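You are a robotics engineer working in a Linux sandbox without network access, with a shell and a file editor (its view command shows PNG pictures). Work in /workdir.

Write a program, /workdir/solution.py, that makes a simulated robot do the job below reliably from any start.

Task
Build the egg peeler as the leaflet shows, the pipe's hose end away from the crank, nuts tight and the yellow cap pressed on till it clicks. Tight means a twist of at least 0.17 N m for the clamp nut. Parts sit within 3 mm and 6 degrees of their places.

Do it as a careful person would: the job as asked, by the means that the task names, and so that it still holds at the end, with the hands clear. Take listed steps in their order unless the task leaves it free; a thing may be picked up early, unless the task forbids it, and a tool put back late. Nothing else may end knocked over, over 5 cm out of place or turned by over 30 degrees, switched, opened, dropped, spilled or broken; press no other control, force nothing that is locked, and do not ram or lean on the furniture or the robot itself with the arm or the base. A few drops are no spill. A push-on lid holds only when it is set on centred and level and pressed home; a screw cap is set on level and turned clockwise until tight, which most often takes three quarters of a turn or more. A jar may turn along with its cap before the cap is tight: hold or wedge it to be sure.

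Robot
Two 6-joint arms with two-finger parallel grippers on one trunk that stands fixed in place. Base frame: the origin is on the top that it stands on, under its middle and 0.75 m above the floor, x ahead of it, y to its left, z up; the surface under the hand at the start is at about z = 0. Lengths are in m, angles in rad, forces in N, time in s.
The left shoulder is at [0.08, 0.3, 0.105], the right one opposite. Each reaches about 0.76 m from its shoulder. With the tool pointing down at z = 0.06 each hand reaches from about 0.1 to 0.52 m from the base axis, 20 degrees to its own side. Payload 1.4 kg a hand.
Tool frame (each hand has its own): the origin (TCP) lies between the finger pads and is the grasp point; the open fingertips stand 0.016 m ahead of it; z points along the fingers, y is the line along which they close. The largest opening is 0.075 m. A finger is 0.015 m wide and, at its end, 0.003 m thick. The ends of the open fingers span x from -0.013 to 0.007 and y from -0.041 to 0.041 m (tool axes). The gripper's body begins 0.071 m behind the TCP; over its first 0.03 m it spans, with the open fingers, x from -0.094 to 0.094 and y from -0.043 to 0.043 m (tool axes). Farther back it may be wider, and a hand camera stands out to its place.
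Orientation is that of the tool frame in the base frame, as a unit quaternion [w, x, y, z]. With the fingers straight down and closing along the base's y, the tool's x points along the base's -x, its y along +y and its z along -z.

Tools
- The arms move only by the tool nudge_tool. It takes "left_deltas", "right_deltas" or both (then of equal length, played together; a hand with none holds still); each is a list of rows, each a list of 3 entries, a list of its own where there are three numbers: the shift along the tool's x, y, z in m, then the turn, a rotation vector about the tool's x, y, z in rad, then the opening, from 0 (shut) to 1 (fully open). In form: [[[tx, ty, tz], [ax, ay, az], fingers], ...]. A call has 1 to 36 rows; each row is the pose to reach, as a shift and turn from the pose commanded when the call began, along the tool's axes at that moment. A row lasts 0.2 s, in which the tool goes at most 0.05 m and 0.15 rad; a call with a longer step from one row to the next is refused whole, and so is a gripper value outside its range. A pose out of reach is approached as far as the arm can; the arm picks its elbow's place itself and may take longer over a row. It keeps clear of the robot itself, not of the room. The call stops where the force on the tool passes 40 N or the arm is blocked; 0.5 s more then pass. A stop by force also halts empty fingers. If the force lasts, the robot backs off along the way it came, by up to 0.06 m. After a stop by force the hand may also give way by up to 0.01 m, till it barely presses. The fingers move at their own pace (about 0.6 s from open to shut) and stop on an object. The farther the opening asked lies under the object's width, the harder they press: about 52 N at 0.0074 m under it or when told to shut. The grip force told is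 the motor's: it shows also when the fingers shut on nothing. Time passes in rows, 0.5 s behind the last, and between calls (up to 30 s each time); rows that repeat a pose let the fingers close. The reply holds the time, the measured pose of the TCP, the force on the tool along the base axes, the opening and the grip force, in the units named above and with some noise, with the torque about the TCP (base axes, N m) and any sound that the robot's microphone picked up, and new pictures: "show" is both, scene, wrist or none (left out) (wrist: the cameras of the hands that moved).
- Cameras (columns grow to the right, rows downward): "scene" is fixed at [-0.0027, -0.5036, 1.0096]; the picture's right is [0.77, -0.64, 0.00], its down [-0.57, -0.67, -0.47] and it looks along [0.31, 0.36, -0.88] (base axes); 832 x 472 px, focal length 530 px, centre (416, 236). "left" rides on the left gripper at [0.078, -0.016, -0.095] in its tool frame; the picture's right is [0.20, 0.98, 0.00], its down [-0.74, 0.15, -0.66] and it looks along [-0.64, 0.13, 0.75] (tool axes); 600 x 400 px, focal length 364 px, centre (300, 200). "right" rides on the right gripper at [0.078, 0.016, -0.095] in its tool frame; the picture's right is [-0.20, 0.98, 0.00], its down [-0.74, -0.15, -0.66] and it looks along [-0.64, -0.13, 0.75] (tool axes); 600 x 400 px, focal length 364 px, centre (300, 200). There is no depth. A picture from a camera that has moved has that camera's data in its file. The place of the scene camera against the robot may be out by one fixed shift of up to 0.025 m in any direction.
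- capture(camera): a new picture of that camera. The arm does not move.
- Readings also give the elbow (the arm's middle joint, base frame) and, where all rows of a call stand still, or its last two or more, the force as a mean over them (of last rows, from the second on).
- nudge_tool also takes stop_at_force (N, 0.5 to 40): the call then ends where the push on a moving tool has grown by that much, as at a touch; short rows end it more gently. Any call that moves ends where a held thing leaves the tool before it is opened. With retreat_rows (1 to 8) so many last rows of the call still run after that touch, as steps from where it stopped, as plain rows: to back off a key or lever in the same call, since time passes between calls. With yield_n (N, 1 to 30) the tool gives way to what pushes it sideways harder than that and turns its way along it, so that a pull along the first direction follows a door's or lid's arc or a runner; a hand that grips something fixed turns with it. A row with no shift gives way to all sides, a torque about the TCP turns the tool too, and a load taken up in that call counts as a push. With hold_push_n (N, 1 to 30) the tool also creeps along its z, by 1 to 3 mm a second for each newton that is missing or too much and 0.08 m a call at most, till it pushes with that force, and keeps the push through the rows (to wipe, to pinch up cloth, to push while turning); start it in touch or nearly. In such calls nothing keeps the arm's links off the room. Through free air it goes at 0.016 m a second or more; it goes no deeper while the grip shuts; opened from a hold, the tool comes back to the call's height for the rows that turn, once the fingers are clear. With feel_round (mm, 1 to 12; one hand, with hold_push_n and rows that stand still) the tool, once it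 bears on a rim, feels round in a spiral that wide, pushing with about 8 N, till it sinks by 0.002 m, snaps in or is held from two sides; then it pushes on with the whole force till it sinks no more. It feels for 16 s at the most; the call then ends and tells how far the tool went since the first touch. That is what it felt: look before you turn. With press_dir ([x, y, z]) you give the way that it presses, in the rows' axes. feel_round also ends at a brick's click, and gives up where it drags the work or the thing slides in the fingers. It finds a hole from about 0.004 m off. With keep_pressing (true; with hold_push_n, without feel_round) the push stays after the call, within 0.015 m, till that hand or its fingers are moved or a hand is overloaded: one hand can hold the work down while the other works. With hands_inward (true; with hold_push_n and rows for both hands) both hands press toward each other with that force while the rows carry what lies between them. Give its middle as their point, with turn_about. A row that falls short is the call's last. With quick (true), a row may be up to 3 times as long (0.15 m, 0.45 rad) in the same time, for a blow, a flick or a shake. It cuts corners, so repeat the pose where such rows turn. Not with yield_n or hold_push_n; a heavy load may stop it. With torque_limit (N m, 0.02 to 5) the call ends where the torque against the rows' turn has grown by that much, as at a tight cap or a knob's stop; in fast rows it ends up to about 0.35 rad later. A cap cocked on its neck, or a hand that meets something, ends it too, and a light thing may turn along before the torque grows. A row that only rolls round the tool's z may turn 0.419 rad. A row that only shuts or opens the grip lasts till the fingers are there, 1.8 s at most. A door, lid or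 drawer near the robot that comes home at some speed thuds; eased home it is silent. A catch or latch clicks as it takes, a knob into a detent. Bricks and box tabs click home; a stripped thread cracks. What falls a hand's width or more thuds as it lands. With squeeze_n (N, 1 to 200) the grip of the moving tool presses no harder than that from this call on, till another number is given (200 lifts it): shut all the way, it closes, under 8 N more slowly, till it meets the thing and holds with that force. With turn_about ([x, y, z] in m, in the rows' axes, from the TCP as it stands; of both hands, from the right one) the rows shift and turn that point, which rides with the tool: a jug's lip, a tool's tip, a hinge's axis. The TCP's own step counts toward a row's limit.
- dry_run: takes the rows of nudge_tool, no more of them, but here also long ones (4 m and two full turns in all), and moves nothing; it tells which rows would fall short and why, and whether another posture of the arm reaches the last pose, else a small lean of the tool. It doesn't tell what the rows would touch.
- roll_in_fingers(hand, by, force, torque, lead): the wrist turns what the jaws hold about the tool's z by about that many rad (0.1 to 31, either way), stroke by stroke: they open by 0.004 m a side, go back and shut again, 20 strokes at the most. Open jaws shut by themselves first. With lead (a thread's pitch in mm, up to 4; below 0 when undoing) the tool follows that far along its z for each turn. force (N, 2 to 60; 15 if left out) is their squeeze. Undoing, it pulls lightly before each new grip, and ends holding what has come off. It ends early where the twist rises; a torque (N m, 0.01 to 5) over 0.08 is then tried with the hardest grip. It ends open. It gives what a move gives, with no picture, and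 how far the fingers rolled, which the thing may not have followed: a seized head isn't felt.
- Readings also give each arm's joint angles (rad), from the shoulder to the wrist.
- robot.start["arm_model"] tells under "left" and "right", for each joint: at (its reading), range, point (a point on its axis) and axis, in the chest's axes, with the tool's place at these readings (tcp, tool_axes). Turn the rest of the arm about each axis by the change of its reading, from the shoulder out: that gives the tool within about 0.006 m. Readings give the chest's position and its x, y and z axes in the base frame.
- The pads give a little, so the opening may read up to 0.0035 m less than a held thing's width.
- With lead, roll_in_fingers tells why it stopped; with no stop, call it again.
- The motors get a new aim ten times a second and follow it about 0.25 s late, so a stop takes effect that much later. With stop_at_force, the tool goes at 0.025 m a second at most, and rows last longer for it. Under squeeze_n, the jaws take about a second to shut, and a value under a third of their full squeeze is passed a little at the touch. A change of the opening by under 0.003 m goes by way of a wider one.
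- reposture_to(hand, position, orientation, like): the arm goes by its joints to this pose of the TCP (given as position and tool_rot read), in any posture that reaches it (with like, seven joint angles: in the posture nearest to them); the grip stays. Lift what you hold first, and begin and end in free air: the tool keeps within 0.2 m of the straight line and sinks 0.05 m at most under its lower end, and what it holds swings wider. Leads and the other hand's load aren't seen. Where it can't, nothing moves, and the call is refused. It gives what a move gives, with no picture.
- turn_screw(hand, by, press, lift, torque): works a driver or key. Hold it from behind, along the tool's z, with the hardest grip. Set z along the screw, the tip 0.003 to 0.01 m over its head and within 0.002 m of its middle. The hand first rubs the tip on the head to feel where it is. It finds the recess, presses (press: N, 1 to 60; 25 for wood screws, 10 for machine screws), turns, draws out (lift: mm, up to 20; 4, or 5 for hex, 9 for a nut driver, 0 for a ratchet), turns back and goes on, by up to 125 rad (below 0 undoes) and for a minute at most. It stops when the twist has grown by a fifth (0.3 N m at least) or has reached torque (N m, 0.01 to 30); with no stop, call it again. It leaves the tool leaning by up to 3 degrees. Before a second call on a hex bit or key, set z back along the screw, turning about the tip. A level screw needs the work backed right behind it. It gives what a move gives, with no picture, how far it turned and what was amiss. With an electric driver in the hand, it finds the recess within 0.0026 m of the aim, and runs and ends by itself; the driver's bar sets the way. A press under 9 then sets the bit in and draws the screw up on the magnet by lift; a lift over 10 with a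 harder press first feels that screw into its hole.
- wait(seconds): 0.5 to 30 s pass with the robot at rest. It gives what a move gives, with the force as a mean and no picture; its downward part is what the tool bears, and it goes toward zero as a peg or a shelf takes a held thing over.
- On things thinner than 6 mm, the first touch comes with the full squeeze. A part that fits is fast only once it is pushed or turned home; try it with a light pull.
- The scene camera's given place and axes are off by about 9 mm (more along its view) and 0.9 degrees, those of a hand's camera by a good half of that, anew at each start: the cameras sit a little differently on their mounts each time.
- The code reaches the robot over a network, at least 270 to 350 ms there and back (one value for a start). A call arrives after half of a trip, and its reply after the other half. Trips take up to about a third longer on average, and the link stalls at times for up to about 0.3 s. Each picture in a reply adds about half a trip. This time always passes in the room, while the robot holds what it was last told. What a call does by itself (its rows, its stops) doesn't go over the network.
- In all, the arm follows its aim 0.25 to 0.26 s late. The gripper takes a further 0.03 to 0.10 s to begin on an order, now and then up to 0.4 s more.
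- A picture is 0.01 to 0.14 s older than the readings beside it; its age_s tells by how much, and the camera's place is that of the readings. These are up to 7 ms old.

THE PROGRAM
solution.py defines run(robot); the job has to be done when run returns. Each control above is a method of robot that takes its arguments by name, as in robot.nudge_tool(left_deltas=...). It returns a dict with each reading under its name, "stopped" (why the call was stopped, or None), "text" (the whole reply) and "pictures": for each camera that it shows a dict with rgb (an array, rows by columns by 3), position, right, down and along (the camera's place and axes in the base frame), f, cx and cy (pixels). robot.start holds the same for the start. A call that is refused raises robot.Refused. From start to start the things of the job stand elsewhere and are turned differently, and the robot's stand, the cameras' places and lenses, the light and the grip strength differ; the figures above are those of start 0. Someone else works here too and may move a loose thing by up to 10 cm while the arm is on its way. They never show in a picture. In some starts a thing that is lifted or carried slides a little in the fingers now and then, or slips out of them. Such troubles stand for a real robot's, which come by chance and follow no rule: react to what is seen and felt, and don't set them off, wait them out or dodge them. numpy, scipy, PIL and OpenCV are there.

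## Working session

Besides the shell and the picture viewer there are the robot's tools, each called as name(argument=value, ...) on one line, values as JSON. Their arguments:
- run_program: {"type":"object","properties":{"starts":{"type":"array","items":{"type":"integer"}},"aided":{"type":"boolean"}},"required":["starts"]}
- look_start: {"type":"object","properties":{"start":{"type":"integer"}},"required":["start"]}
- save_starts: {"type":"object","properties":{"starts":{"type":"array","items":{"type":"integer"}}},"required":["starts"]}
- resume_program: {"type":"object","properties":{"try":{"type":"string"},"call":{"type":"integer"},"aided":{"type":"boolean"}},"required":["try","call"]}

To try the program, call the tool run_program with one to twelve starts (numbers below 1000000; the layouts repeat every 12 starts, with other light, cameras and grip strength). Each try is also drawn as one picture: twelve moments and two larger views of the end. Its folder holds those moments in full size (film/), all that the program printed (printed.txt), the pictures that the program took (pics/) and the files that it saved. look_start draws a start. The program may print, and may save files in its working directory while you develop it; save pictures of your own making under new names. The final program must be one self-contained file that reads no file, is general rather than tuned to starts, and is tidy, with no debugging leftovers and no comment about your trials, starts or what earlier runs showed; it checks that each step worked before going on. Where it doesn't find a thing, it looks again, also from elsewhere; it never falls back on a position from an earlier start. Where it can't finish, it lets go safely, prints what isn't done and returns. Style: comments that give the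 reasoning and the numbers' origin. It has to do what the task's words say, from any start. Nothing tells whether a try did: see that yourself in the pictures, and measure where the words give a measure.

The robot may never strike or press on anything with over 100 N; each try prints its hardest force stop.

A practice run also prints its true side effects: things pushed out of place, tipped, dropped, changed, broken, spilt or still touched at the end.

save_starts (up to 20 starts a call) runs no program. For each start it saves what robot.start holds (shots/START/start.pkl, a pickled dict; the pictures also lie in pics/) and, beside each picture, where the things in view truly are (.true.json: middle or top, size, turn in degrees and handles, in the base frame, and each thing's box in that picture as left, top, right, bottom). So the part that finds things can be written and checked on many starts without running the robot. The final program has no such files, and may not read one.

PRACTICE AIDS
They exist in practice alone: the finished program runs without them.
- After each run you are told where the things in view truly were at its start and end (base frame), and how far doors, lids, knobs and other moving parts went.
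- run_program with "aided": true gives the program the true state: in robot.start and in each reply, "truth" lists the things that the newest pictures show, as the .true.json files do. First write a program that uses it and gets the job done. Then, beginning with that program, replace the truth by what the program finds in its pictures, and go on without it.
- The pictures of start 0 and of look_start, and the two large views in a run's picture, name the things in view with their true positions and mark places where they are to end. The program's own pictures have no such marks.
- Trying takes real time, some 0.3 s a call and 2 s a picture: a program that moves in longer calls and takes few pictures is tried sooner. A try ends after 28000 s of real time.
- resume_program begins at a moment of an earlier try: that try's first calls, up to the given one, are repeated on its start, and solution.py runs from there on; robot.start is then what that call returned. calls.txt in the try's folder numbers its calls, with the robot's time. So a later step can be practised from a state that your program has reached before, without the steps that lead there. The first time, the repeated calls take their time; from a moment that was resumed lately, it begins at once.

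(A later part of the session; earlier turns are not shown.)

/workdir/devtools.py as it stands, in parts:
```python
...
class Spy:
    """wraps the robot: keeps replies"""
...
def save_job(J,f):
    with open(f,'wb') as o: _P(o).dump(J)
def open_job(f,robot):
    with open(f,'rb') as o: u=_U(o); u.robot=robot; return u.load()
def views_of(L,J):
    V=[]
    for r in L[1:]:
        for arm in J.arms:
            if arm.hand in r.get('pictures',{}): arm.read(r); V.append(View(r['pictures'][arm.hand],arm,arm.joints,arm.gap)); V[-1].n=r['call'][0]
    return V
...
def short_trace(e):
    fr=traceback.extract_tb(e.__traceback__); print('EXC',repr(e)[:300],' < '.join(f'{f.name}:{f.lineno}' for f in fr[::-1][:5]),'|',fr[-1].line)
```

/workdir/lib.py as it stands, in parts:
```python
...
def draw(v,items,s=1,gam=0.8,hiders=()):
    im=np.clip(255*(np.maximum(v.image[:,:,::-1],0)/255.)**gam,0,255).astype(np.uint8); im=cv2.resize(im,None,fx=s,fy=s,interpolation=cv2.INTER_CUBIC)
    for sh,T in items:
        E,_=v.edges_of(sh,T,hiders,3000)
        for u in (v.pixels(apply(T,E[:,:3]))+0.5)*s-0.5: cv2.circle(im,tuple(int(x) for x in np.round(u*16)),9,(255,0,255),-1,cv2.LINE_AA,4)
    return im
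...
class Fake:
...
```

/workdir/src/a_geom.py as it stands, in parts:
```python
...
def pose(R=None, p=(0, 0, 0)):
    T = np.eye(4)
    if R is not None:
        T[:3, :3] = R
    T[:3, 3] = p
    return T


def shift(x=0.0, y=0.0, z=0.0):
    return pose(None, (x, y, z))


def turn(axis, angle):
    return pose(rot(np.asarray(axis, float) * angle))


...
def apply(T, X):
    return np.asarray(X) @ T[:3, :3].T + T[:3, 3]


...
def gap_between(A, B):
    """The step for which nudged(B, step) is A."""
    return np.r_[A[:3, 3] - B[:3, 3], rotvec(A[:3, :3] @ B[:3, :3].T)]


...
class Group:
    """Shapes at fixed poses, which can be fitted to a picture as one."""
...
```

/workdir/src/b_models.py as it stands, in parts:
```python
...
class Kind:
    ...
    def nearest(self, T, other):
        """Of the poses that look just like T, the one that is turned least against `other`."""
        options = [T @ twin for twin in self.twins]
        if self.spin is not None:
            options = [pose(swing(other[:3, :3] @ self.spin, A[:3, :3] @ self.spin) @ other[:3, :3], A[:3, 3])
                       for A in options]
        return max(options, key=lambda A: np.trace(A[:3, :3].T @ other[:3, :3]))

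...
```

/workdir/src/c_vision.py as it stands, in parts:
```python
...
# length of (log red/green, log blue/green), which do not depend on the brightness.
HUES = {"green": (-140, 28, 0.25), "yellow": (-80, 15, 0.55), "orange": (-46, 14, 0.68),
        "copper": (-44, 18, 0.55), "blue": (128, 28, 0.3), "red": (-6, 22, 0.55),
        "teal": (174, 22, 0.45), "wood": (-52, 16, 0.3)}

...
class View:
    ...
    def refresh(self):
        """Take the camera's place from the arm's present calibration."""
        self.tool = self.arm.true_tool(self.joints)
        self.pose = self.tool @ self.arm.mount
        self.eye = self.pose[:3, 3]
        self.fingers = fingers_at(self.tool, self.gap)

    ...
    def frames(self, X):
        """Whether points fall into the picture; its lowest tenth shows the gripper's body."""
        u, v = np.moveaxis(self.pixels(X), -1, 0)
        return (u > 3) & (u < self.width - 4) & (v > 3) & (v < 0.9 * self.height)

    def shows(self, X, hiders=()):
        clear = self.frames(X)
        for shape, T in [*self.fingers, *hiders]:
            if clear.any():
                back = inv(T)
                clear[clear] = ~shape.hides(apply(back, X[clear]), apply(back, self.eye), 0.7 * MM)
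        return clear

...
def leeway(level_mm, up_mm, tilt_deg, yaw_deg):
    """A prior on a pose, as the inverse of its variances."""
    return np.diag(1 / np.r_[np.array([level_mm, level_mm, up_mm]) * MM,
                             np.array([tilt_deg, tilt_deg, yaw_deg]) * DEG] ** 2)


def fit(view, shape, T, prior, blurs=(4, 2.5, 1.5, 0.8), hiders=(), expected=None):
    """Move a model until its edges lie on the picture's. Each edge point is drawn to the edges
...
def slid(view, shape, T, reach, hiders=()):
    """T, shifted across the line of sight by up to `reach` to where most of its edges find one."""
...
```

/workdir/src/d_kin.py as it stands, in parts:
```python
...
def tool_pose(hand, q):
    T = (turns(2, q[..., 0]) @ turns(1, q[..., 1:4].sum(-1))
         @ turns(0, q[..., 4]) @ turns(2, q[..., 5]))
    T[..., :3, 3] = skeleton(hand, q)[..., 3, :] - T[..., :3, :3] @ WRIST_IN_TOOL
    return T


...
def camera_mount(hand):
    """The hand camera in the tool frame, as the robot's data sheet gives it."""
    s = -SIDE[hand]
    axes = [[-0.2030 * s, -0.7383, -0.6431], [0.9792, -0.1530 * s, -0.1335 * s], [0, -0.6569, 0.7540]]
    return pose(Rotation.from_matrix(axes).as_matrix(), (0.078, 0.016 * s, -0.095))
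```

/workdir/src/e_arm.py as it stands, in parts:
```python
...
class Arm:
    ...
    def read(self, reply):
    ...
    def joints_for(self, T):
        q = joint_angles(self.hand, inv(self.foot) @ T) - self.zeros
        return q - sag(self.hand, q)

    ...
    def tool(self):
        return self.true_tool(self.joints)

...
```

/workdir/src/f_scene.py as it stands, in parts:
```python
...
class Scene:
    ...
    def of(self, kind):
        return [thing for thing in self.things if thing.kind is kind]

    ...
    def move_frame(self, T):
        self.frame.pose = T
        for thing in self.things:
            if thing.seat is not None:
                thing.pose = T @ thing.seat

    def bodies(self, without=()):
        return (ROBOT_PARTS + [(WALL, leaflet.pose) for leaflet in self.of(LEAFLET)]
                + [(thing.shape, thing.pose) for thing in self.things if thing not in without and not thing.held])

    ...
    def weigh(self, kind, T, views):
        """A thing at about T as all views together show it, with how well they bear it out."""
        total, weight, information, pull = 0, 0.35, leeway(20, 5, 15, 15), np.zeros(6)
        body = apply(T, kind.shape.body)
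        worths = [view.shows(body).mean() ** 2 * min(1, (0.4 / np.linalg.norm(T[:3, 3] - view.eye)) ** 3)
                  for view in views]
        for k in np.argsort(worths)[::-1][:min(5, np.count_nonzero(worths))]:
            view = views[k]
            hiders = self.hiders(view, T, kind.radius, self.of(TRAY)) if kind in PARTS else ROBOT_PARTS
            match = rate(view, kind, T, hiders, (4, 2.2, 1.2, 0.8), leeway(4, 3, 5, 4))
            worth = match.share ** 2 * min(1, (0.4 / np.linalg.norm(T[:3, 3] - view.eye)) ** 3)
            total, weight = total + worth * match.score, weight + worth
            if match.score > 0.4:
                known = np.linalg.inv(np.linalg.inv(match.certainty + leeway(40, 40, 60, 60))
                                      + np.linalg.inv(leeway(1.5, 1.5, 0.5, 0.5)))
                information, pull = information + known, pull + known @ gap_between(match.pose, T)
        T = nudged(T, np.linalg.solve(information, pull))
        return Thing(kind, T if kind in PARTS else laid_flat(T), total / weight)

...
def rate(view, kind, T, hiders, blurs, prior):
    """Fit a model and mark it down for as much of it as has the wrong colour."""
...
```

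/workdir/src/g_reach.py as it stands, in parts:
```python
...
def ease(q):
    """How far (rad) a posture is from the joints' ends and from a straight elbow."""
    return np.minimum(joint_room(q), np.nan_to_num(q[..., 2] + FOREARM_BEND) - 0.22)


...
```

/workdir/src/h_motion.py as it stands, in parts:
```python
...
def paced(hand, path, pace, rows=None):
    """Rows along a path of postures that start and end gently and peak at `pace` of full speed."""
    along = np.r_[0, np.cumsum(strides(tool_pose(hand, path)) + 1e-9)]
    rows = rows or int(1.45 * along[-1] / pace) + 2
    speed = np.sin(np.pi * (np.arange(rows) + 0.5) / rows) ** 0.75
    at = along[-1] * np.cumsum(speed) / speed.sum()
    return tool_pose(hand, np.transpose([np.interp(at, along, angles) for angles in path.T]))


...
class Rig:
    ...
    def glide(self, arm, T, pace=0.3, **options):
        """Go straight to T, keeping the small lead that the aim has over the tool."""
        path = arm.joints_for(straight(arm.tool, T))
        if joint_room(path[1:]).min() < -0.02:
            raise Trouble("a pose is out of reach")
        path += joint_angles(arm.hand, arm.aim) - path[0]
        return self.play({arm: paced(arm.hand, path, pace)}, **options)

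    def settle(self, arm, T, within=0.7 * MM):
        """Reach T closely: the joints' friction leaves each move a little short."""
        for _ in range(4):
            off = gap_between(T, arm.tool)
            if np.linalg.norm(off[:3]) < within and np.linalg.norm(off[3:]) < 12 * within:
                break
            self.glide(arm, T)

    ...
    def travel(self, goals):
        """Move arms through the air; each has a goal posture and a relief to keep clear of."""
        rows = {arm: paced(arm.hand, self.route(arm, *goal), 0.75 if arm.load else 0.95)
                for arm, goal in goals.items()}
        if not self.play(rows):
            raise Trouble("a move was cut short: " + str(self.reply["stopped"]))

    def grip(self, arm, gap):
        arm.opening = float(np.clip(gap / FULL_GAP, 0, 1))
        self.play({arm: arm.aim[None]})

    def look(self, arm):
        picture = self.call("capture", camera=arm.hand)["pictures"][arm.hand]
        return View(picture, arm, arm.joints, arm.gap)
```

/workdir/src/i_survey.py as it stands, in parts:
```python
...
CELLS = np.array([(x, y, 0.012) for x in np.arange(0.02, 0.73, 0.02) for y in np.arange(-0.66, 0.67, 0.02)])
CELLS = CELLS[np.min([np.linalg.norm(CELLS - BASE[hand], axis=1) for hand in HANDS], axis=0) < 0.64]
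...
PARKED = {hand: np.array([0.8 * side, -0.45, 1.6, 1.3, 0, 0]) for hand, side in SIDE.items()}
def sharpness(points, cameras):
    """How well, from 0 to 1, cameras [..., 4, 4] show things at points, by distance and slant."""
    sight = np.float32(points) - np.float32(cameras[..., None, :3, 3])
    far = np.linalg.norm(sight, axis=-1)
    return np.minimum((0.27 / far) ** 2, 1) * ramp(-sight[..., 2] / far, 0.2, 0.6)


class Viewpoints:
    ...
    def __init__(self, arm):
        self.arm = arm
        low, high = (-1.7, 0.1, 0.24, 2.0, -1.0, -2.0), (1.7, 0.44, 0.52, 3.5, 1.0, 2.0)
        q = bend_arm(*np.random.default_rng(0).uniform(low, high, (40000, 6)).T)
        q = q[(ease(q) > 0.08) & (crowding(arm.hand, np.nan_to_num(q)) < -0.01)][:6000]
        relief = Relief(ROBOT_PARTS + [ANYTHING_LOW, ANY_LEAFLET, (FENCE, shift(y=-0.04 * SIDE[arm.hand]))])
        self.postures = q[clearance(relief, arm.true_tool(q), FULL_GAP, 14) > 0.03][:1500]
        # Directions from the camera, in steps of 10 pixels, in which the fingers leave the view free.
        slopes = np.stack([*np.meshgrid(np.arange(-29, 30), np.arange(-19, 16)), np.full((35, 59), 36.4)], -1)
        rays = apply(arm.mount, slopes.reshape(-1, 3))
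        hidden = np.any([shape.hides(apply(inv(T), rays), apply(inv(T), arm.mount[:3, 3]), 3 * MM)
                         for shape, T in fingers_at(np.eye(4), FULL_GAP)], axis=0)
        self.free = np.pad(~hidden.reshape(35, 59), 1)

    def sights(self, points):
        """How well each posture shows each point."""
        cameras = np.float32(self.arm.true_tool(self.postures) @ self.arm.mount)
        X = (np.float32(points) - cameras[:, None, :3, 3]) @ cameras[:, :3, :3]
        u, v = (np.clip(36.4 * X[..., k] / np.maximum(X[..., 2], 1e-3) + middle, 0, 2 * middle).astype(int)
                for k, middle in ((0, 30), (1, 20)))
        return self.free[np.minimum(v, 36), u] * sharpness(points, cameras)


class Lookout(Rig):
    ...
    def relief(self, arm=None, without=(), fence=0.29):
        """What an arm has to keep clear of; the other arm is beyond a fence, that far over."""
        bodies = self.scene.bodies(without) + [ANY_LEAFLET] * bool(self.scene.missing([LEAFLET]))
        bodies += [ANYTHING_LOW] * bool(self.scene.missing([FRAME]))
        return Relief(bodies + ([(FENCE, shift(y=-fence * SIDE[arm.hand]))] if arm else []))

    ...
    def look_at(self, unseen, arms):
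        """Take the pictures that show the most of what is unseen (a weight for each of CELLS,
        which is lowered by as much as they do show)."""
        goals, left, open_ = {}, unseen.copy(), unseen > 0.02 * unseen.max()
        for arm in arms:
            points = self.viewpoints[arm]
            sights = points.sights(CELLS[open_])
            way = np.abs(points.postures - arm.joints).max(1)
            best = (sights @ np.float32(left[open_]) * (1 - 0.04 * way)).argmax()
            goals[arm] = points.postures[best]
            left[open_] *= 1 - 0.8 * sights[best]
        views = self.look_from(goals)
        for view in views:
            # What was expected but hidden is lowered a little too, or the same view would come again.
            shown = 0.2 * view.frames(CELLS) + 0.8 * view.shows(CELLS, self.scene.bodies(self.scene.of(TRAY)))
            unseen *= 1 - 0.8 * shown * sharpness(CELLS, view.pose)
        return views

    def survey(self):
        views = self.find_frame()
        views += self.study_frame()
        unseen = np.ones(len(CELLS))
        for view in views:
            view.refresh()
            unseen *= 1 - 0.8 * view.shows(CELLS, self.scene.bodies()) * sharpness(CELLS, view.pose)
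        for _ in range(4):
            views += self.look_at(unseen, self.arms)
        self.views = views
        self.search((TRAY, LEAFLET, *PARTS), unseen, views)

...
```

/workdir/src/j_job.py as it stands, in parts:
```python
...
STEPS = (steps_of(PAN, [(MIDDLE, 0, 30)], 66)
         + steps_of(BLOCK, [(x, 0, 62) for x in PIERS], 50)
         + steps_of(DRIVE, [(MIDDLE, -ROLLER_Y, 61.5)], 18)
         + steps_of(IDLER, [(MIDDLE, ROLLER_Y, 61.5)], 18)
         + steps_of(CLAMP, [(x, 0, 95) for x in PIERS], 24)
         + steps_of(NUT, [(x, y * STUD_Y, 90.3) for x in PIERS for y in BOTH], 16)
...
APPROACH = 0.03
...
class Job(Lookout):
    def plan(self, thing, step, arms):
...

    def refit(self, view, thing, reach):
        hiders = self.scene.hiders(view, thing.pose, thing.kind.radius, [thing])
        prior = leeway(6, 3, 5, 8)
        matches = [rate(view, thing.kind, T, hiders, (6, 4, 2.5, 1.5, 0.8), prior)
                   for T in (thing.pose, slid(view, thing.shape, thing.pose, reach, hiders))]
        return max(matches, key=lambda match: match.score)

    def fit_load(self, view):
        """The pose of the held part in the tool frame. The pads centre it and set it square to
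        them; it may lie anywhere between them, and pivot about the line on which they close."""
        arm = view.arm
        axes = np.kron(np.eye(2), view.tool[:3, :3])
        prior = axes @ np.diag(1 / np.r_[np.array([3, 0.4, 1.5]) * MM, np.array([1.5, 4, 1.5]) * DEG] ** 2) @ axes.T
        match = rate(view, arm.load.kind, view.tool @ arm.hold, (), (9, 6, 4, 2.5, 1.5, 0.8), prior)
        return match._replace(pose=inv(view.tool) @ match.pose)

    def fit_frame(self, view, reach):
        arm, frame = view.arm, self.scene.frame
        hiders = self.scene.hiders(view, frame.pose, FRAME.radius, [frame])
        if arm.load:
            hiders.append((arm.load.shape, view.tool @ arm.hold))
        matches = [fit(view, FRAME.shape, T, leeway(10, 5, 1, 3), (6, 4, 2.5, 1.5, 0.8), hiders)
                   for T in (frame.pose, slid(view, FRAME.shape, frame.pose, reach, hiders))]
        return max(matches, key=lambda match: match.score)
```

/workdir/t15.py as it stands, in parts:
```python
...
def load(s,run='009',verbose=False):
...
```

View /workdir/v/a.png

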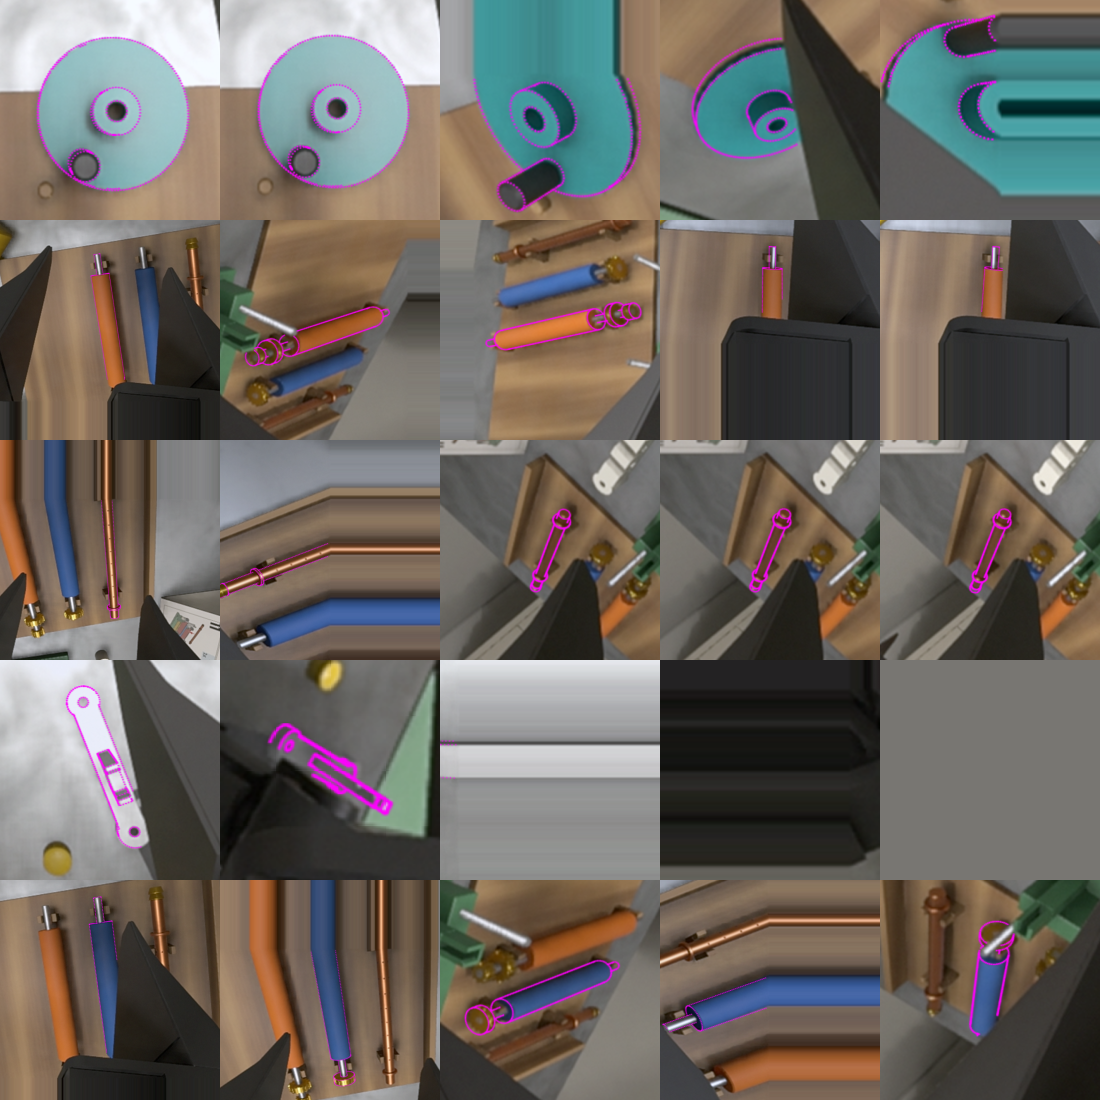

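```bash
cd /workdir; cat > edit.py <<'EOF'
def sub(f,a,b):
    f='/workdir/src/'+f if '/' not in f else f
    s=open(f).read(); assert s.count(a)==1,(f,a,s.count(a)); open(f,'w').write(s.replace(a,b))
def between(f,a,b,new):
    f='/workdir/src/'+f; s=open(f).read(); i=s.index(a); j=s.index(b,i) if b else len(s); open(f,'w').write(s[:i]+new+s[j:])
EOF
python - <<'EOF'
from edit import *
sub('c_vision.py','"teal": (174, 22, 0.45)','"teal": (174, 22, 0.16)')
sub('c_vision.py','"blue": (128, 28, 0.3), "red": (-6, 22, 0.55)','"blue": (128, 28, 0.25), "red": (-6, 22, 0.35)')
sub('c_vision.py','"green": (-140, 28, 0.25), "yellow": (-80, 15, 0.55)','"green": (-140, 28, 0.18), "yellow": (-80, 15, 0.42)')
sub('f_scene.py','''        total, weight, information, pull = 0, 0.35, leeway(20, 5, 15, 15), np.zeros(6)
''','''        total, information, pull = 0, leeway(20, 5, 15, 15), np.zeros(6)
        weight = 0.35 if kind.radius < 0.03 else 0.1  # a small shape fits by chance more easily
''')
sub('i_survey.py','''            # What was expected but hidden is lowered a little too, or the same view would come again.
            shown = 0.2 * view.frames(CELLS) + 0.8 * view.shows(CELLS, self.scene.bodies(self.scene.of(TRAY)))
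            unseen *= 1 - 0.8 * shown * sharpness(CELLS, view.pose)
''','''            unseen *= self.left_unseen(view)
''')
sub('i_survey.py','''            view.refresh()
            unseen *= 1 - 0.8 * view.shows(CELLS, self.scene.bodies()) * sharpness(CELLS, view.pose)
''','''            view.refresh()
            unseen *= self.left_unseen(view)
''')
sub('i_survey.py','''    def survey(self):''','''    def left_unseen(self, view):
        """What a picture leaves of the chance that something lies at each of CELLS unnoticed."""
        left = 1 - 0.8 * view.shows(CELLS, self.scene.bodies(self.scene.of(TRAY))) * sharpness(CELLS, view.pose)
        for leaflet in self.scene.of(LEAFLET):
            x, y, _ = apply(inv(leaflet.pose), CELLS).T
            left[(x > 0.18) | ((x > 0.03) & (np.abs(y) < 0.2))] = 0
        return left

    def survey(self):''')
sub('i_survey.py','''        goals, left, open_ = {}, unseen.copy(), unseen > 0.02 * unseen.max()
''','''        goals, left, open_ = {}, unseen.copy(), unseen > 0.01 * unseen.max()
''')
sub('i_survey.py','''            best = (sights @ np.float32(left[open_]) * (1 - 0.04 * way)).argmax()
            goals[arm] = points.postures[best]
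''','''            best = (sights @ np.float32(left[open_]) * (1 - 0.04 * way) * points.freshness).argmax()
            goals[arm] = points.take(best)
''')
sub('i_survey.py','''        self.free = np.pad(~hidden.reshape(35, 59), 1)
''','''        self.free = np.pad(~hidden.reshape(35, 59), 1)
        self.freshness = np.ones(len(self.postures))

    def take(self, number):
        """That posture. It and those near it are passed over for the next few pictures."""
        eyes = (tool_pose(self.arm.hand, self.postures) @ self.arm.mount)[:, :3, 3]
        near = np.exp(-(np.linalg.norm(eyes - eyes[number], axis=1) / 0.07) ** 2)
        self.freshness = (0.1 + 0.9 * self.freshness) * (1 - near)
        return self.postures[number]
''')
sub('i_survey.py','        self.views = views\n','')
sub('h_motion.py','''    speed = np.sin(np.pi * (np.arange(rows) + 0.5) / rows) ** 0.75
''','''    speed = np.r_[np.sin(np.pi * (np.arange(rows) + 0.5) / rows) ** 0.75, 0]  # a last row to come to rest
''')
between('j_job.py','    def refit(self',None,'''    def refit(self, view, thing, reach):
        hiders = self.scene.hiders(view, thing.pose, thing.kind.radius, [thing] + self.scene.of(TRAY))
        matches = [rate(view, thing.kind, T, hiders, (6, 4, 2.5, 1.5, 0.8), leeway(6, 2, 4, 8))
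                   for T in (thing.pose, slid(view, thing.shape, thing.pose, reach, hiders))]
        return max(matches, key=lambda match: match.score)

    def fit_load(self, view):
        """The pose of the held part in the tool frame. The pads centre it and set it square to
        them; it may lie anywhere between them, and pivot about the line on which they close."""
        arm = view.arm
        axes = np.kron(np.eye(2), view.tool[:3, :3])
        prior = axes @ np.diag(1 / np.r_[np.array([3, 0.4, 1.5]) * MM, np.array([1.5, 4, 1.5]) * DEG] ** 2) @ axes.T
        match = rate(view, arm.load.kind, view.tool @ arm.hold, (), (9, 6, 4, 2.5, 1.5, 0.8), prior)
        return match._replace(pose=inv(view.tool) @ match.pose)

    def fit_frame(self, view, reach):
        arm, frame = view.arm, self.scene.frame
        fitted = [thing for thing in self.scene.things if thing.seat is not None]
        whole = Group([(FRAME.shape, np.eye(4))] + [(thing.shape, thing.seat) for thing in fitted])
        hiders = self.scene.hiders(view, frame.pose, FRAME.radius, [frame] + fitted)
        if arm.load:
            hiders.append((arm.load.shape, view.tool @ arm.hold))
        starts = [frame.pose] + ([slid(view, whole, frame.pose, reach, hiders)] if reach else [])
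        matches = [fit(view, whole, T, leeway(10, 5, 1, 3), (5, 3, 1.5, 0.8), hiders) for T in starts]
        return max(matches, key=lambda match: match.score)

    def go(self, arm, q, without=()):
        for other in self.arms:
            if other is not arm and np.abs(other.joints - PARKED[other.hand]).max() > 0.1:
                self.travel({other: (PARKED[other.hand], self.relief())})
        self.travel({arm: (q, self.relief(arm, without))})

    def over(self, arm, T, height):
        """The posture that has the tool so much over T, leaning outward if it has to."""
        q = arm.joints_for(shift(z=height) @ T)
        if ease(q) > 0.05:
            return q
        q = arm.joints_for(T)
        return q - [0, height / np.linalg.norm((T[:3, 3] - BASE[arm.hand])[:2]), 0, 0, 0, 0]

    def pick(self, thing, step):
        carry = self.plan(thing, step, self.arms)
        arm = carry.arm
        arm.opening = 1.0
        self.go(arm, self.over(arm, thing.pose @ carry.grasp, 0.075))
        match = self.refit(self.look(arm), thing, 0.015)
        note("hover", thing.kind.name, arm.hand, match.score, match.share, gap_between(match.pose, thing.pose) * U)
        thing.pose = match.pose
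        carry = self.plan(thing, step, [arm])
        self.go(arm, arm.joints_for(thing.pose @ carry.grasp @ shift(z=-APPROACH)))
        match = self.refit(self.look(arm), thing, 0.004)
        note("near", match.score, match.share, gap_between(match.pose, thing.pose) * U, "cost", carry.cost, carry.grasp[:3, 3] / MM)
        thing.pose = match.pose
        T = thing.pose @ carry.grasp
        arm.opening = min((carry.width + 0.01) / FULL_GAP, 1)
        self.settle(arm, T @ shift(z=-APPROACH), 1.2 * MM)
        self.glide(arm, T)
        self.settle(arm, T, 1.2 * MM)
        arm.hold = inv(arm.tool) @ thing.pose
        self.grip(arm, 0)
        note("gap", arm.gap / MM, carry.width / MM, "off", gap_between(arm.tool, T) * U)
        arm.load, thing.held = thing, True
        self.glide(arm, shift(z=0.025) @ T)
        return carry

    def line_up(self, arm, seat, height, reach):
        """Look, and bring the load to that height over its seat. Returns how far it had to go."""
        view = self.look(arm)
        held, frame = self.fit_load(view), None
        note("load", held.score, held.share, gap_between(held.pose, arm.hold) * U)
        arm.hold = arm.load.kind.nearest(held.pose, arm.hold)
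        frame = self.fit_frame(view, reach)
        note("frame", frame.score, frame.share, gap_between(frame.pose, self.scene.frame.pose) * U)
        self.scene.move_frame(frame.pose)
        part = view.tool @ arm.hold
        goal = arm.load.kind.nearest(frame.pose @ shift(z=height) @ seat, part)
        off = gap_between(goal, part)
        note("off", off * U)
        return goal @ inv(arm.hold), off

    def place(self, carry, step):
        arm = carry.arm
        self.go(arm, arm.joints_for(shift(z=step.entry + 0.01) @ carry.target))
        T, off = self.line_up(arm, step.seat, step.entry + 0.003, 0.012)
        for _ in range(3):
            self.glide(arm, T)
            self.settle(arm, T, 0.3 * MM)
            note("settled", gap_between(T, arm.tool) * U)
            T, off = self.line_up(arm, step.seat, step.entry + 0.003, 0)
            if np.linalg.norm(off[:2]) < 0.4 * MM and np.linalg.norm(off[3:]) < 0.5 * DEG:
                break
        return T

    def release(self, carry, step):
        arm, thing = carry.arm, carry.arm.load
        self.grip(arm, carry.width + 0.005)
        arm.load, thing.held, thing.seat = None, False, step.seat
        thing.pose = self.scene.frame.pose @ step.seat
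        arm.aim = arm.reading
        self.glide(arm, arm.tool @ shift(z=-APPROACH))
''')
EOF
cat >> lib.py <<'EOF'
def note(*a):
    print(*[(f'{x:.2f}' if isinstance(x,(float,np.floating)) else np.array2string(x,precision=1,suppress_small=True,separator=' ').replace('  ',' ') if isinstance(x,np.ndarray) else x) for x in a])
EOF
cat > t22.py <<'EOF'
from devtools import *
run=sys.argv[1]; s=int(run.split('start')[1]); J=open_job(f'runs/{run}/job.pkl',Fake(s)); sc=J.scene
if len(sys.argv)>2: sc.frame.pose=shift(float(sys.argv[2]),float(sys.argv[3]))@turn(EZ,float(sys.argv[4])*DEG)
for st in STEPS:
    t=time.time(); C=[(J.plan(th,st,J.arms),th) for th in sc.of(st.kind) if th.seat is None]; ok=[c for c in C if c[0]]
    if not C: print(st.kind.name,'absent'); continue
    c,th=min(ok,key=lambda c:c[0].cost) if ok else C[0]
    note(st.kind.name,th.place*1000,time.time()-t,*((c.cost,c.arm.hand,c.grasp[:3,3]*1000,c.target[:3,2]*10,c.arm.joints_for(c.target)) if c else ()))
    th.seat=st.seat; th.pose=sc.frame.pose@st.seat
EOF
python t22.py 013_start1; python t22.py 013_start1 .24 -.03 -90
```

```text
shell pan [158.8 430.2 11.1] 0.09 5.06 left [-0. 0. 13.] [ -0. -0. -10.] [-0.9 0.6 1.4 1.1 -0.  0.7]
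bearing block [450.3 77.6 13.2] 0.13 0.23 left [0. 6.7 7.9] [ 1.7 -0. -9.8] [-0.6 0.2 1.8 1. -0.1 -0.6]
bearing block [172.3 212.8 15.5] 0.07 1.44 right [ 0.  2. 10.9] [ 5. -0. -8.7] [0.8 0.2 1.9 0.7 0.4 0.8]
drive roller [354.8 323.9 23.6] 0.09 0.35 left [8. 0. 8.] [ -0. -0. -10.] [-0.9 0.5 1.4 1.2 -0.  0.7]
idle roller [409.6 325.9 24.2] 0.08
bearing clamp [ 353.6 -306.  28.5] 0.13 1.39 right [ 0.  2.6 11.1] [ 6.4 -0. -7.7] [1.1 0.7 1. 1.1 0.6 1.1]
bearing clamp [ 89.9 -422.  20.8] 0.06 5.30 right [ 0.7 -0.  7.9] [ 0.  1.7 -9.8] [ 0.8 0.4 1.4 1.2 -0.1 -0.7]
clamp nut [213.1  7.3  6.6] 0.50 2.63 left [-1.9 0. 10.8] [ 1.5 0.9 -9.8] [-1. -0.  2.  1.1 -0.2 1.6]
clamp nut [444.3 -82.3  7. ] 0.41 3.46 left [ 0.5 1.8 10.8] [-0.4 -1.7 -9.8] [-0.3 0.3 1.6 1.2 0.1 -1.6]
clamp nut [92.6 32.2 5.7] 0.35 3.33 right [-1.  1.7 10.8] [ 1.5 -0.9 -9.8] [ 1.1 0.2 1.7 1.2 0.2 -1.5]
clamp nut [ 151.3 -232.   6.4] 0.14 6.17 right [ 1.7 -1. 10.8] [-0.4 1.7 -9.8] [ 0.5 0.4 1.5 1.2 -0.2 1.9]
side guard [ 492. -269.5  31.5] 0.24 0.30 right [ 0.7 0. 13.9] [ 0.  1.7 -9.8] [ 1.  0.5 1.2 1.2 -0.1 -0.5]
side guard [ 437.3 -269.5  29.9] 0.10 0.90 right [16.7 0. 17.5] [ 0.  3.4 -9.4] [ 0.8 0.6 1.2 1.1 -0.2 -0.7]
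spacer [ 251.8 -243.9  20.8] 0.45 0.17 right [-0.2 0.7 10.9] [ 0.  1.7 -9.8] [ 0.6 0.2 1.8 1. -0.1 -0.8]
crank wheel [ 414.6 -431.4  15.3] 0.08 0.88 right [ 1.8 0.5 15.8] [-0.4 1.7 -9.8] [ 0.4 0.1 1.9 1.2 -0.2 1.8]
spindle cap [ 149.7 -378.   8.6] 0.12 3.80 right [-0.5 -1.8 9.8] [ 1.2 -1.2 -9.8] [ 0.8 0.2 1.7 1.3 0.2 -1.4]
spray pipe [466.7 304.3 30.1] 0.15 0.30 left [-13.4  0.  3.8] [-0. -3.4 -9.4] [-0.7 0.3 1.5 1.1 0.2 0.8]
shell pan [158.8 430.2 11.1] 0.12 4.49 left [-0. 0. 13.] [ -0. -0. -10.] [-1.1 0.4 1.6 1.1 -0.  0.5]
bearing block [450.3 77.6 13.2] 0.21 0.23 left [0. 6.7 7.9] [ 1.7 0. -9.8] [-0.9 -0.  2.  1. -0.2 -0.9]
bearing block [172.3 212.8 15.5] 0.10 2.47 right [ 0. -5.5 13.5] [ 5.  0. -8.7] [ 1. -0.1 2.1 0.8 0.5 1.1]
drive roller [354.8 323.9 23.6] 0.13 0.35 left [8. 0. 8.] [ -0. -0. -10.] [-1.1 0.4 1.5 1.2 -0.  0.4]
idle roller [409.6 325.9 24.2] 0.11
bearing clamp [ 353.6 -306.  28.5] 0.20 0.88 right [ 0.  2. 11.5] [ 5.  0. -8.7] [1.2 0.5 1.3 1.2 0.5 1.3]
bearing clamp [ 89.9 -422.  20.8] 0.10 1.76 right [0. 2.7 7.5] [ 3.4 -0. -9.4] [ 1.2 -0.2 2.2 1.  0.3 -1.9]
clamp nut [444.3 -82.3  7. ] 0.73 3.04 right [ 1.4 -1.4 10.8] [ 1.7 -0. -9.8] [ 1.4 0.5 1.3 1.3 0.2 -1.6]
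clamp nut [92.6 32.2 5.7] 0.48 3.89 right [-1.  1.7 10.8] [ 1.7 0. -9.8] [ 1.2 0.6 1.2 1.3 0.2 -1.9]
clamp nut [ 151.3 -232.   6.4] 0.37 5.75 right [-1.  3.6 10.3] [ 3.3 -0.9 -9.4] [ 1.4 -0.1 2.1 1.2 0.4 -1.4]
clamp nut [213.1  7.3  6.6] 0.17
side guard [ 492. -269.5  31.5] 0.21 0.08 right [ 0.7 0. 13.9] [-0.  1.7 -9.8] [ 1.1 0.3 1.6 1.1 -0.1 -0.3]
side guard [ 437.3 -269.5  29.9] 0.10 0.08 right [ 0.7 0. 13.9] [-0.  1.7 -9.8] [ 1.  0.4 1.4 1.2 -0.1 -0.5]
spacer [ 251.8 -243.9  20.8] 0.45 0.08 right [ 0.5 -0.5 6.9] [ 1.7 -0.4 -9.8] [ 1.1 -0.3 2.3 1.  0.2 -1.7]
crank wheel [ 414.6 -431.4  15.3] 0.08 1.04 right [ 1.8 0.5 15.8] [-0.4 1.7 -9.8] [ 0.4 -0.3 2.2 1.2 -0.2 1.8]
spindle cap [ 149.7 -378.   8.6] 0.13 3.80 right [-0.5 -1.8 9.8] [ 1.7 -0.4 -9.8] [ 1.1 -0.3 2.2 1.2 0.2 -1.7]
spray pipe [466.7 304.3 30.1] 0.14 0.07 left [-12.7  0.  3.9] [-0. -1.7 -9.8] [-1.  0.2 1.5 1.2 0.1 0.5]
```

```bash
cd /workdir; cat >> devtools.py <<'EOF'
def resumed(robot,f,n):
    robot=Spy(robot); robot.n=n; J=open_job('/workdir/runs/'+f,robot); return robot,J
def mark(J,name=None):
    save_job(J,f'job{J.robot.n}.pkl'); print('MARK',J.robot.n,name or '')
def last_truth(robot,name):
    for r in robot.log[::-1]:
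        T=[t for t in r.get('truth',[]) if name in t['name']]
        if T: return [(t['centre'],t['yaw'],t.get('tilt')) for t in T]
def dump(robot): pickle.dump(robot.log,open('log.pkl','wb'))
EOF
cp runs/013_start1/job.pkl runs/013_start1/job63.pkl
cat > solution.py <<'EOF'
import sys; sys.path.insert(0,'/workdir')
from devtools import *
def run(robot):
    robot,J=resumed(robot,'013_start1/job63.pkl',63); sc=J.scene
    try:
        for st in STEPS[:2]:
            th=min(sc.of(st.kind),key=lambda th:J.plan(th,st,J.arms).cost); c=J.pick(th,st); arm=c.arm
            T=J.place(c,st); mark(J); z0=T[2,3]-st.entry-0.003
            ok=J.glide(arm,shift(z=-st.entry-0.005)@T,0.15,stop_at_force=12); note('down',ok,J.reply['stopped'],(arm.tool[2,3]-z0)*1000,arm.force,gap_between(arm.tool,T)*U)
            J.look(arm); J.release(c,st); J.look(arm); print(last_truth(robot,st.kind.name)); mark(J)
    except Exception as e: short_trace(e)
    dump(robot)
EOF
tail -3 runs/013_start1/calls.txt
```

```text
61 223.2 s nudge_tool
62 223.5 s capture
63 224.0 s capture
```

resume_program(try="013_start1", call=63, aided=true)

```text
start 1: the program ran to its end; ended at 341 s after 73 calls; force stops 0; side effects: none; picture: runs/014_start1/film.png
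truly, at the start (base frame, m): peeler frame middle [0.33, -0.005, 0.053], turned -90.0 degrees; shell pan middle [0.162, 0.427, 0.018], turned 47.0 degrees; bearing block middle [0.171, 0.212, 0.018], turned -123.0 degrees; bearing block middle [0.449, 0.077, 0.013], turned 178.0 degrees; drive roller middle [0.353, 0.309, 0.026], turned -88.0 degrees; idle roller middle [0.408, 0.322, 0.026], turned -88.0 degrees; spray pipe middle [0.465, 0.318, 0.028], turned -88.0 degrees; bearing clamp middle [0.352, -0.307, 0.04], turned 117.0 degrees; side guard middle [0.435, -0.27, 0.031], turned -90.0 degrees; bearing clamp middle [0.09, -0.423, 0.032], turned 176.0 degrees; side guard middle [0.49, -0.27, 0.031], turned -90.0 degrees; spacer middle [0.25, -0.245, 0.021], turned 12.0 degrees; crank wheel middle [0.413, -0.432, 0.028], turned 55.0 degrees; clamp nut middle [0.09, 0.031, 0.007], turned 93.0 degrees; clamp nut middle [0.211, 0.006, 0.007], turned -21.0 degrees; spindle cap middle [0.148, -0.379, 0.008], turned 147.0 degrees
truly, at the end (base frame, m): peeler frame middle [0.33, -0.005, 0.053], turned -90.0 degrees; shell pan middle [0.33, 0.035, 0.03], turned -90.0 degrees; bearing block middle [0.171, 0.212, 0.018], turned -123.0 degrees; bearing block middle [0.331, 0.12, 0.063], turned -90.0 degrees; drive roller middle [0.353, 0.309, 0.026], turned -88.0 degrees; idle roller middle [0.408, 0.322, 0.026], turned -88.0 degrees; spray pipe middle [0.465, 0.318, 0.028], turned -88.0 degrees; bearing clamp middle [0.09, -0.423, 0.032], turned 176.0 degrees; side guard middle [0.49, -0.27, 0.031], turned -90.0 degrees; spacer middle [0.25, -0.245, 0.021], turned 12.0 degrees; crank wheel middle [0.413, -0.432, 0.028], turned 55.0 degrees; clamp nut middle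 [0.15, -0.233, 0.007], turned -126.0 degrees; spindle cap middle [0.148, -0.379, 0.008], turned 147.0 degrees; roller board middle [0.364, 0.311, 0.016], turned -88.0 degrees; egg peeler leaflet middle [0.646, 0.009, 0.133], turned -90.0 degrees; peeler fittings board middle [0.38, -0.32, 0.015], turned -90.0 degrees
hover shell pan left 0.80 0.68 [ 7.1 -2.1 2.6 -2.5 -2.9 -0. ]
near 0.72 0.72 [ 0.2 -0.5 1.5 -0.8 -0.5 -0. ] cost 4.68 [-0. 0. 13.]
gap 53.20 54.00 off [ 0.1 -0.5 -0.3 -0.1 -0.  0. ]
load 0.53 0.68 [ 0.7 0.3 -1.2 1.8 -0.1 0.1]
frame 0.88 0.06 [ 0.3 2.7 0.3 0. -0.2 -0. ]
off [ 0.3 1.9 -8.  0.1 -1.9 0. ]
settled [ 0.6 -0.3 0. -0.  0.1 -0.1]
load 0.53 0.68 [ 0.4 -0. -0.1 0.1 -0.1 -0. ]
frame 0.92 0.06 [ 0.9 -0.2 0.  0.  0.  0.1]
off [ 0.5 -0.5 0.2 0.2 -0.1 0.1]
settled [-0.4 0.3 -0.1 0.1 0.1 -0. ]
load 0.53 0.68 [ 0.1 -0.  0.  0.  0. -0. ]
frame 0.91 0.06 [-0.2 -1.8 -0.6 0.2 0.1 0. ]
off [-1.2 -1.9 -0.2 0.2 0.1 0.1]
settled [ 0.3 0.3 0.6 -0. -0.1 -0.2]
load 0.52 0.68 [-0.1 -0. -0.  0. -0. -0. ]
frame 0.95 0.06 [-0.5 -0.6 0.1 -0.  0. -0.1]
off [-0.9 -0.1 1.1 -0.1 0. -0.2]
MARK 96 
down False stopped in row 9 (left hand): the force on the tool changed by as much as was asked; the commanded pose now lies on the row's line, as far along as the tool got 63.52 [-0.3 -0.8 0.2] [-0.7 3.6 -5.5 -0. -2.3 0.1]
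[([0.33, 0.035, 0.03], -90.0, 0)]
MARK 101 
hover bearing block left 0.71 0.76 [ 0.6 0.9 -0.4 -0.2 2.  0.2]
near 0.71 0.96 [ 0.4 -0. -0.3 0.2 -1.5 -0.2] cost 0.23 [0. 6.7 7.9]
gap 17.40 17.90 off [-0.3 -0.7 -0.2 -0. -0.1 0.3]
load 0.77 0.61 [-1.2 -0.3 -0.7 1.1 0.3 -0.1]
frame 0.75 0.25 [-0.3 -0.3 -0.4 -0.5 0.  0.2]
off [-2.5 1.5 -7.6 1.4 0.  0.4]
settled [-0.2 0.4 -0.  0.1 0.2 0.4]
load 0.77 0.61 [ 0. -0. -0. -0.1 -0.  0. ]
frame 0.74 0.27 [ 0.5 -0.1 -0.3 -0.1 -0.1 -0.1]
off [-1.  0.7 -0.2 -0.1 0.1 0.3]
settled [ 0.1 -0.2 0.1 -0.2 0.1 0.1]
load 0.77 0.61 [ 0. -0.  0. -0.1 0.  0. ]
frame 0.76 0.27 [-0.2 -0.2 0.1 -0.  0. -0. ]
off [-1.2 -0.1 0.1 -0.3 0.1 0.1]
settled [ 0.4 -0.3 -0.1 -0.1 -0.  0.1]
load 0.77 0.61 [-0.  0.  0. -0.1 0. -0. ]
frame 0.74 0.27 [0.7 0.8 0.2 0. 0. 0.1]
off [-0.6 0.5 0.2 -0.1 -0.  0.2]
MARK 131 
down True None 2.29 [ 1.1 -0.4 3.3] [ -0.3 -0.6 -50.7 -0.3 -0.  -0.1]
[([0.171, 0.212, 0.018], -123.0, 5), ([0.331, 0.12, 0.063], -90.0, 0)]
MARK 136
```

```bash
cd /workdir; cat > t26.py <<'EOF'
from devtools import *
L=pickle.load(open('runs/009_start1/log.pkl','rb'))
for h in HANDS:
    D=[]
    for r in L:
        p=r['pictures'][h]; R=Rotation.from_matrix(np.transpose([p['right'],p['down'],p['along']])).as_matrix()@camera_mount(h)[:3,:3].T
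        D.append(R.T@(p['position']-np.array(r[h+'_position']))*1000)
    print(h,np.mean(D,0),np.std(D,0))
L=pickle.load(open('runs/014_start1/log.pkl','rb')); J=open_job('runs/014_start1/job96.pkl',Fake(1)); V=views_of(L,J)
print([v.n for v in V])
F=shift(.3315,-.003)@turn(EZ,-90*DEG)
cv2.imwrite('v/a.png',np.vstack([np.hstack([draw(V[k],[]) for k in ks]) for ks in ((2,5),(6,13))]))
EOF
python t26.py
```

```text
left [ 77.86 -16.26 -94.57] [0.57 0.75 0.21]
right [ 77.98  16.18 -94.89] [0.27 0.32 0.15]
[66, 68, 78, 84, 90, 96, 98, 101, 103, 105, 113, 119, 125, 131, 133, 136]
```

View /workdir/v/a.png

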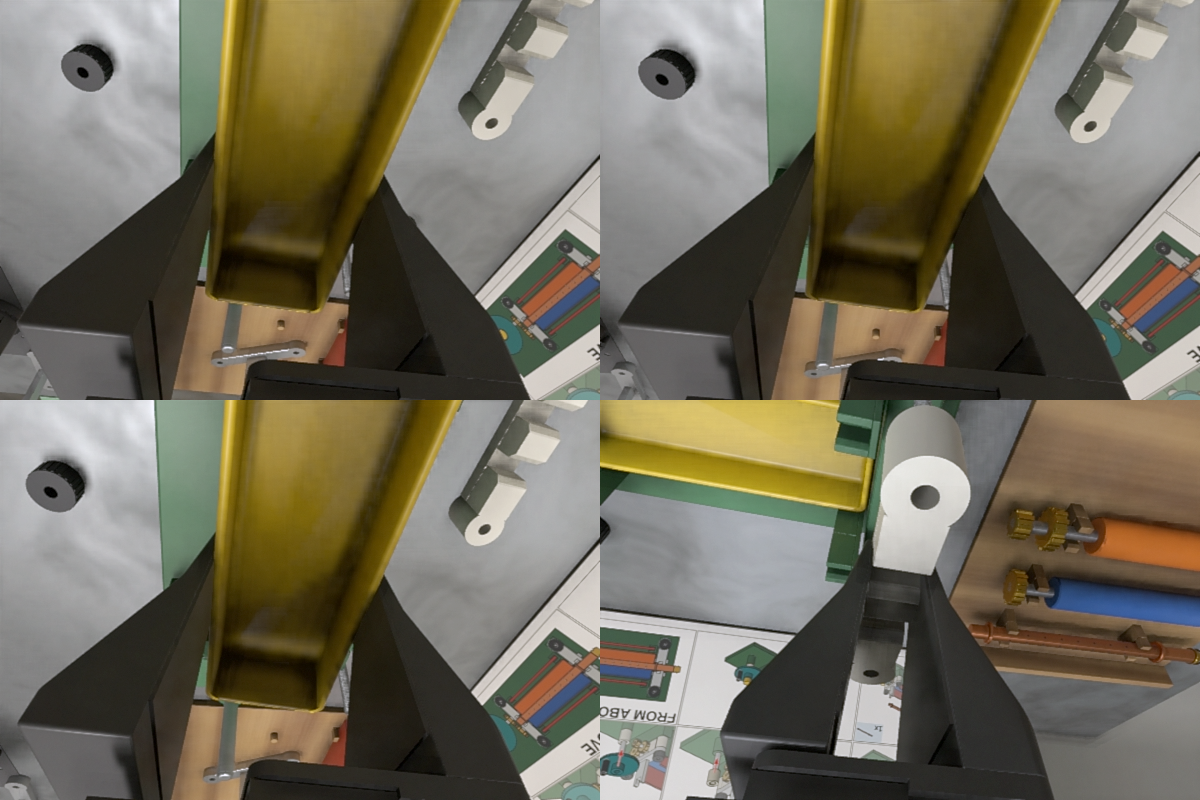

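```bash
cd /workdir; cat > t26.py <<'EOF'
from devtools import *
L=pickle.load(open('runs/014_start1/log.pkl','rb'))
for a,b in zip(L,L[1:]):
    if 'left' in b.get('pictures',{}):
        p=b['pictures']['left']; A=Arm('left',a); T=A.reading; A.read(b); print(list(map(float,p['position'])),list(map(float,p['right'])),a['left_position'],gap_between(A.reading,T)*U,p['age_s'])
EOF
python t26.py | head -12
```

```text
[0.1034, 0.3725, 0.1946] [-0.8516, 0.5226, -0.0405] [0.1479, 0.4393, 0.1011] [ 1.22  0.1  -0.3   0.06 -0.02 -0.  ] 0.037
[0.0998, 0.3772, 0.1527] [-0.8477, 0.5212, -0.099] [0.1483, 0.4397, 0.058] [ 1.17 -0.06 -0.16 -0.1  -0.01 -0.03] 0.025
[0.3093, 0.1066, 0.2167] [0.9782, 0.2023, 0.0472] [0.3295, 0.0271, 0.1242] [ 0.54  0.   -0.32 -0.01 -0.11 -0.06] 0.045
[0.3061, 0.108, 0.208] [0.9757, 0.203, 0.0818] [0.3293, 0.029, 0.1161] [ 0.85 -0.36 -0.24 -0.01  0.07 -0.12] 0.037
[0.3075, 0.1069, 0.2082] [0.9756, 0.2028, 0.0843] [0.3311, 0.0278, 0.1162] [ 0.64 -0.02 -0.29  0.06  0.03 -0.12] 0.037
[0.3067, 0.104, 0.2073] [0.975, 0.2062, 0.0832] [0.3302, 0.0255, 0.115] [ 0.86 -0.16 -0.35  0.05 -0.1  -0.08] 0.02
[0.3026, 0.1076, 0.2018] [0.971, 0.2062, 0.1209] [0.3294, 0.0287, 0.1106] [ 1.17 -0.11 -0.13 -0.08 -0.01 -0.02] 0.02
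[0.3016, 0.1081, 0.2291] [0.9713, 0.2057, 0.1191] [0.3285, 0.0284, 0.1384] [ 0.92  0.05 -0.12  0.02  0.02  0.01] 0.042
[0.4316, 0.1696, 0.1774] [0.9849, 0.166, 0.0491] [0.4507, 0.0767, 0.1005] [ 0.44 -0.83 -1.82 -0.28  0.17  0.01] 0.035
[0.4351, 0.1763, 0.134] [0.9854, 0.1693, 0.0195] [0.452, 0.0825, 0.0552] [ 0.6   0.01 -0.34  0.01 -0.02 -0.03] 0.02
[0.2303, 0.0972, 0.2061] [-0.2026, 0.9781, -0.0456] [0.3266, 0.1138, 0.1313] [ 0.99 -0.13 -0.22  0.04 -0.03 -0.06] 0.039
[0.2289, 0.096, 0.1976] [-0.2045, 0.9785, -0.0242] [0.3252, 0.1145, 0.1236] [ 1.21 -0.14 -0.29  0.07  0.01  0.03] 0.019
```

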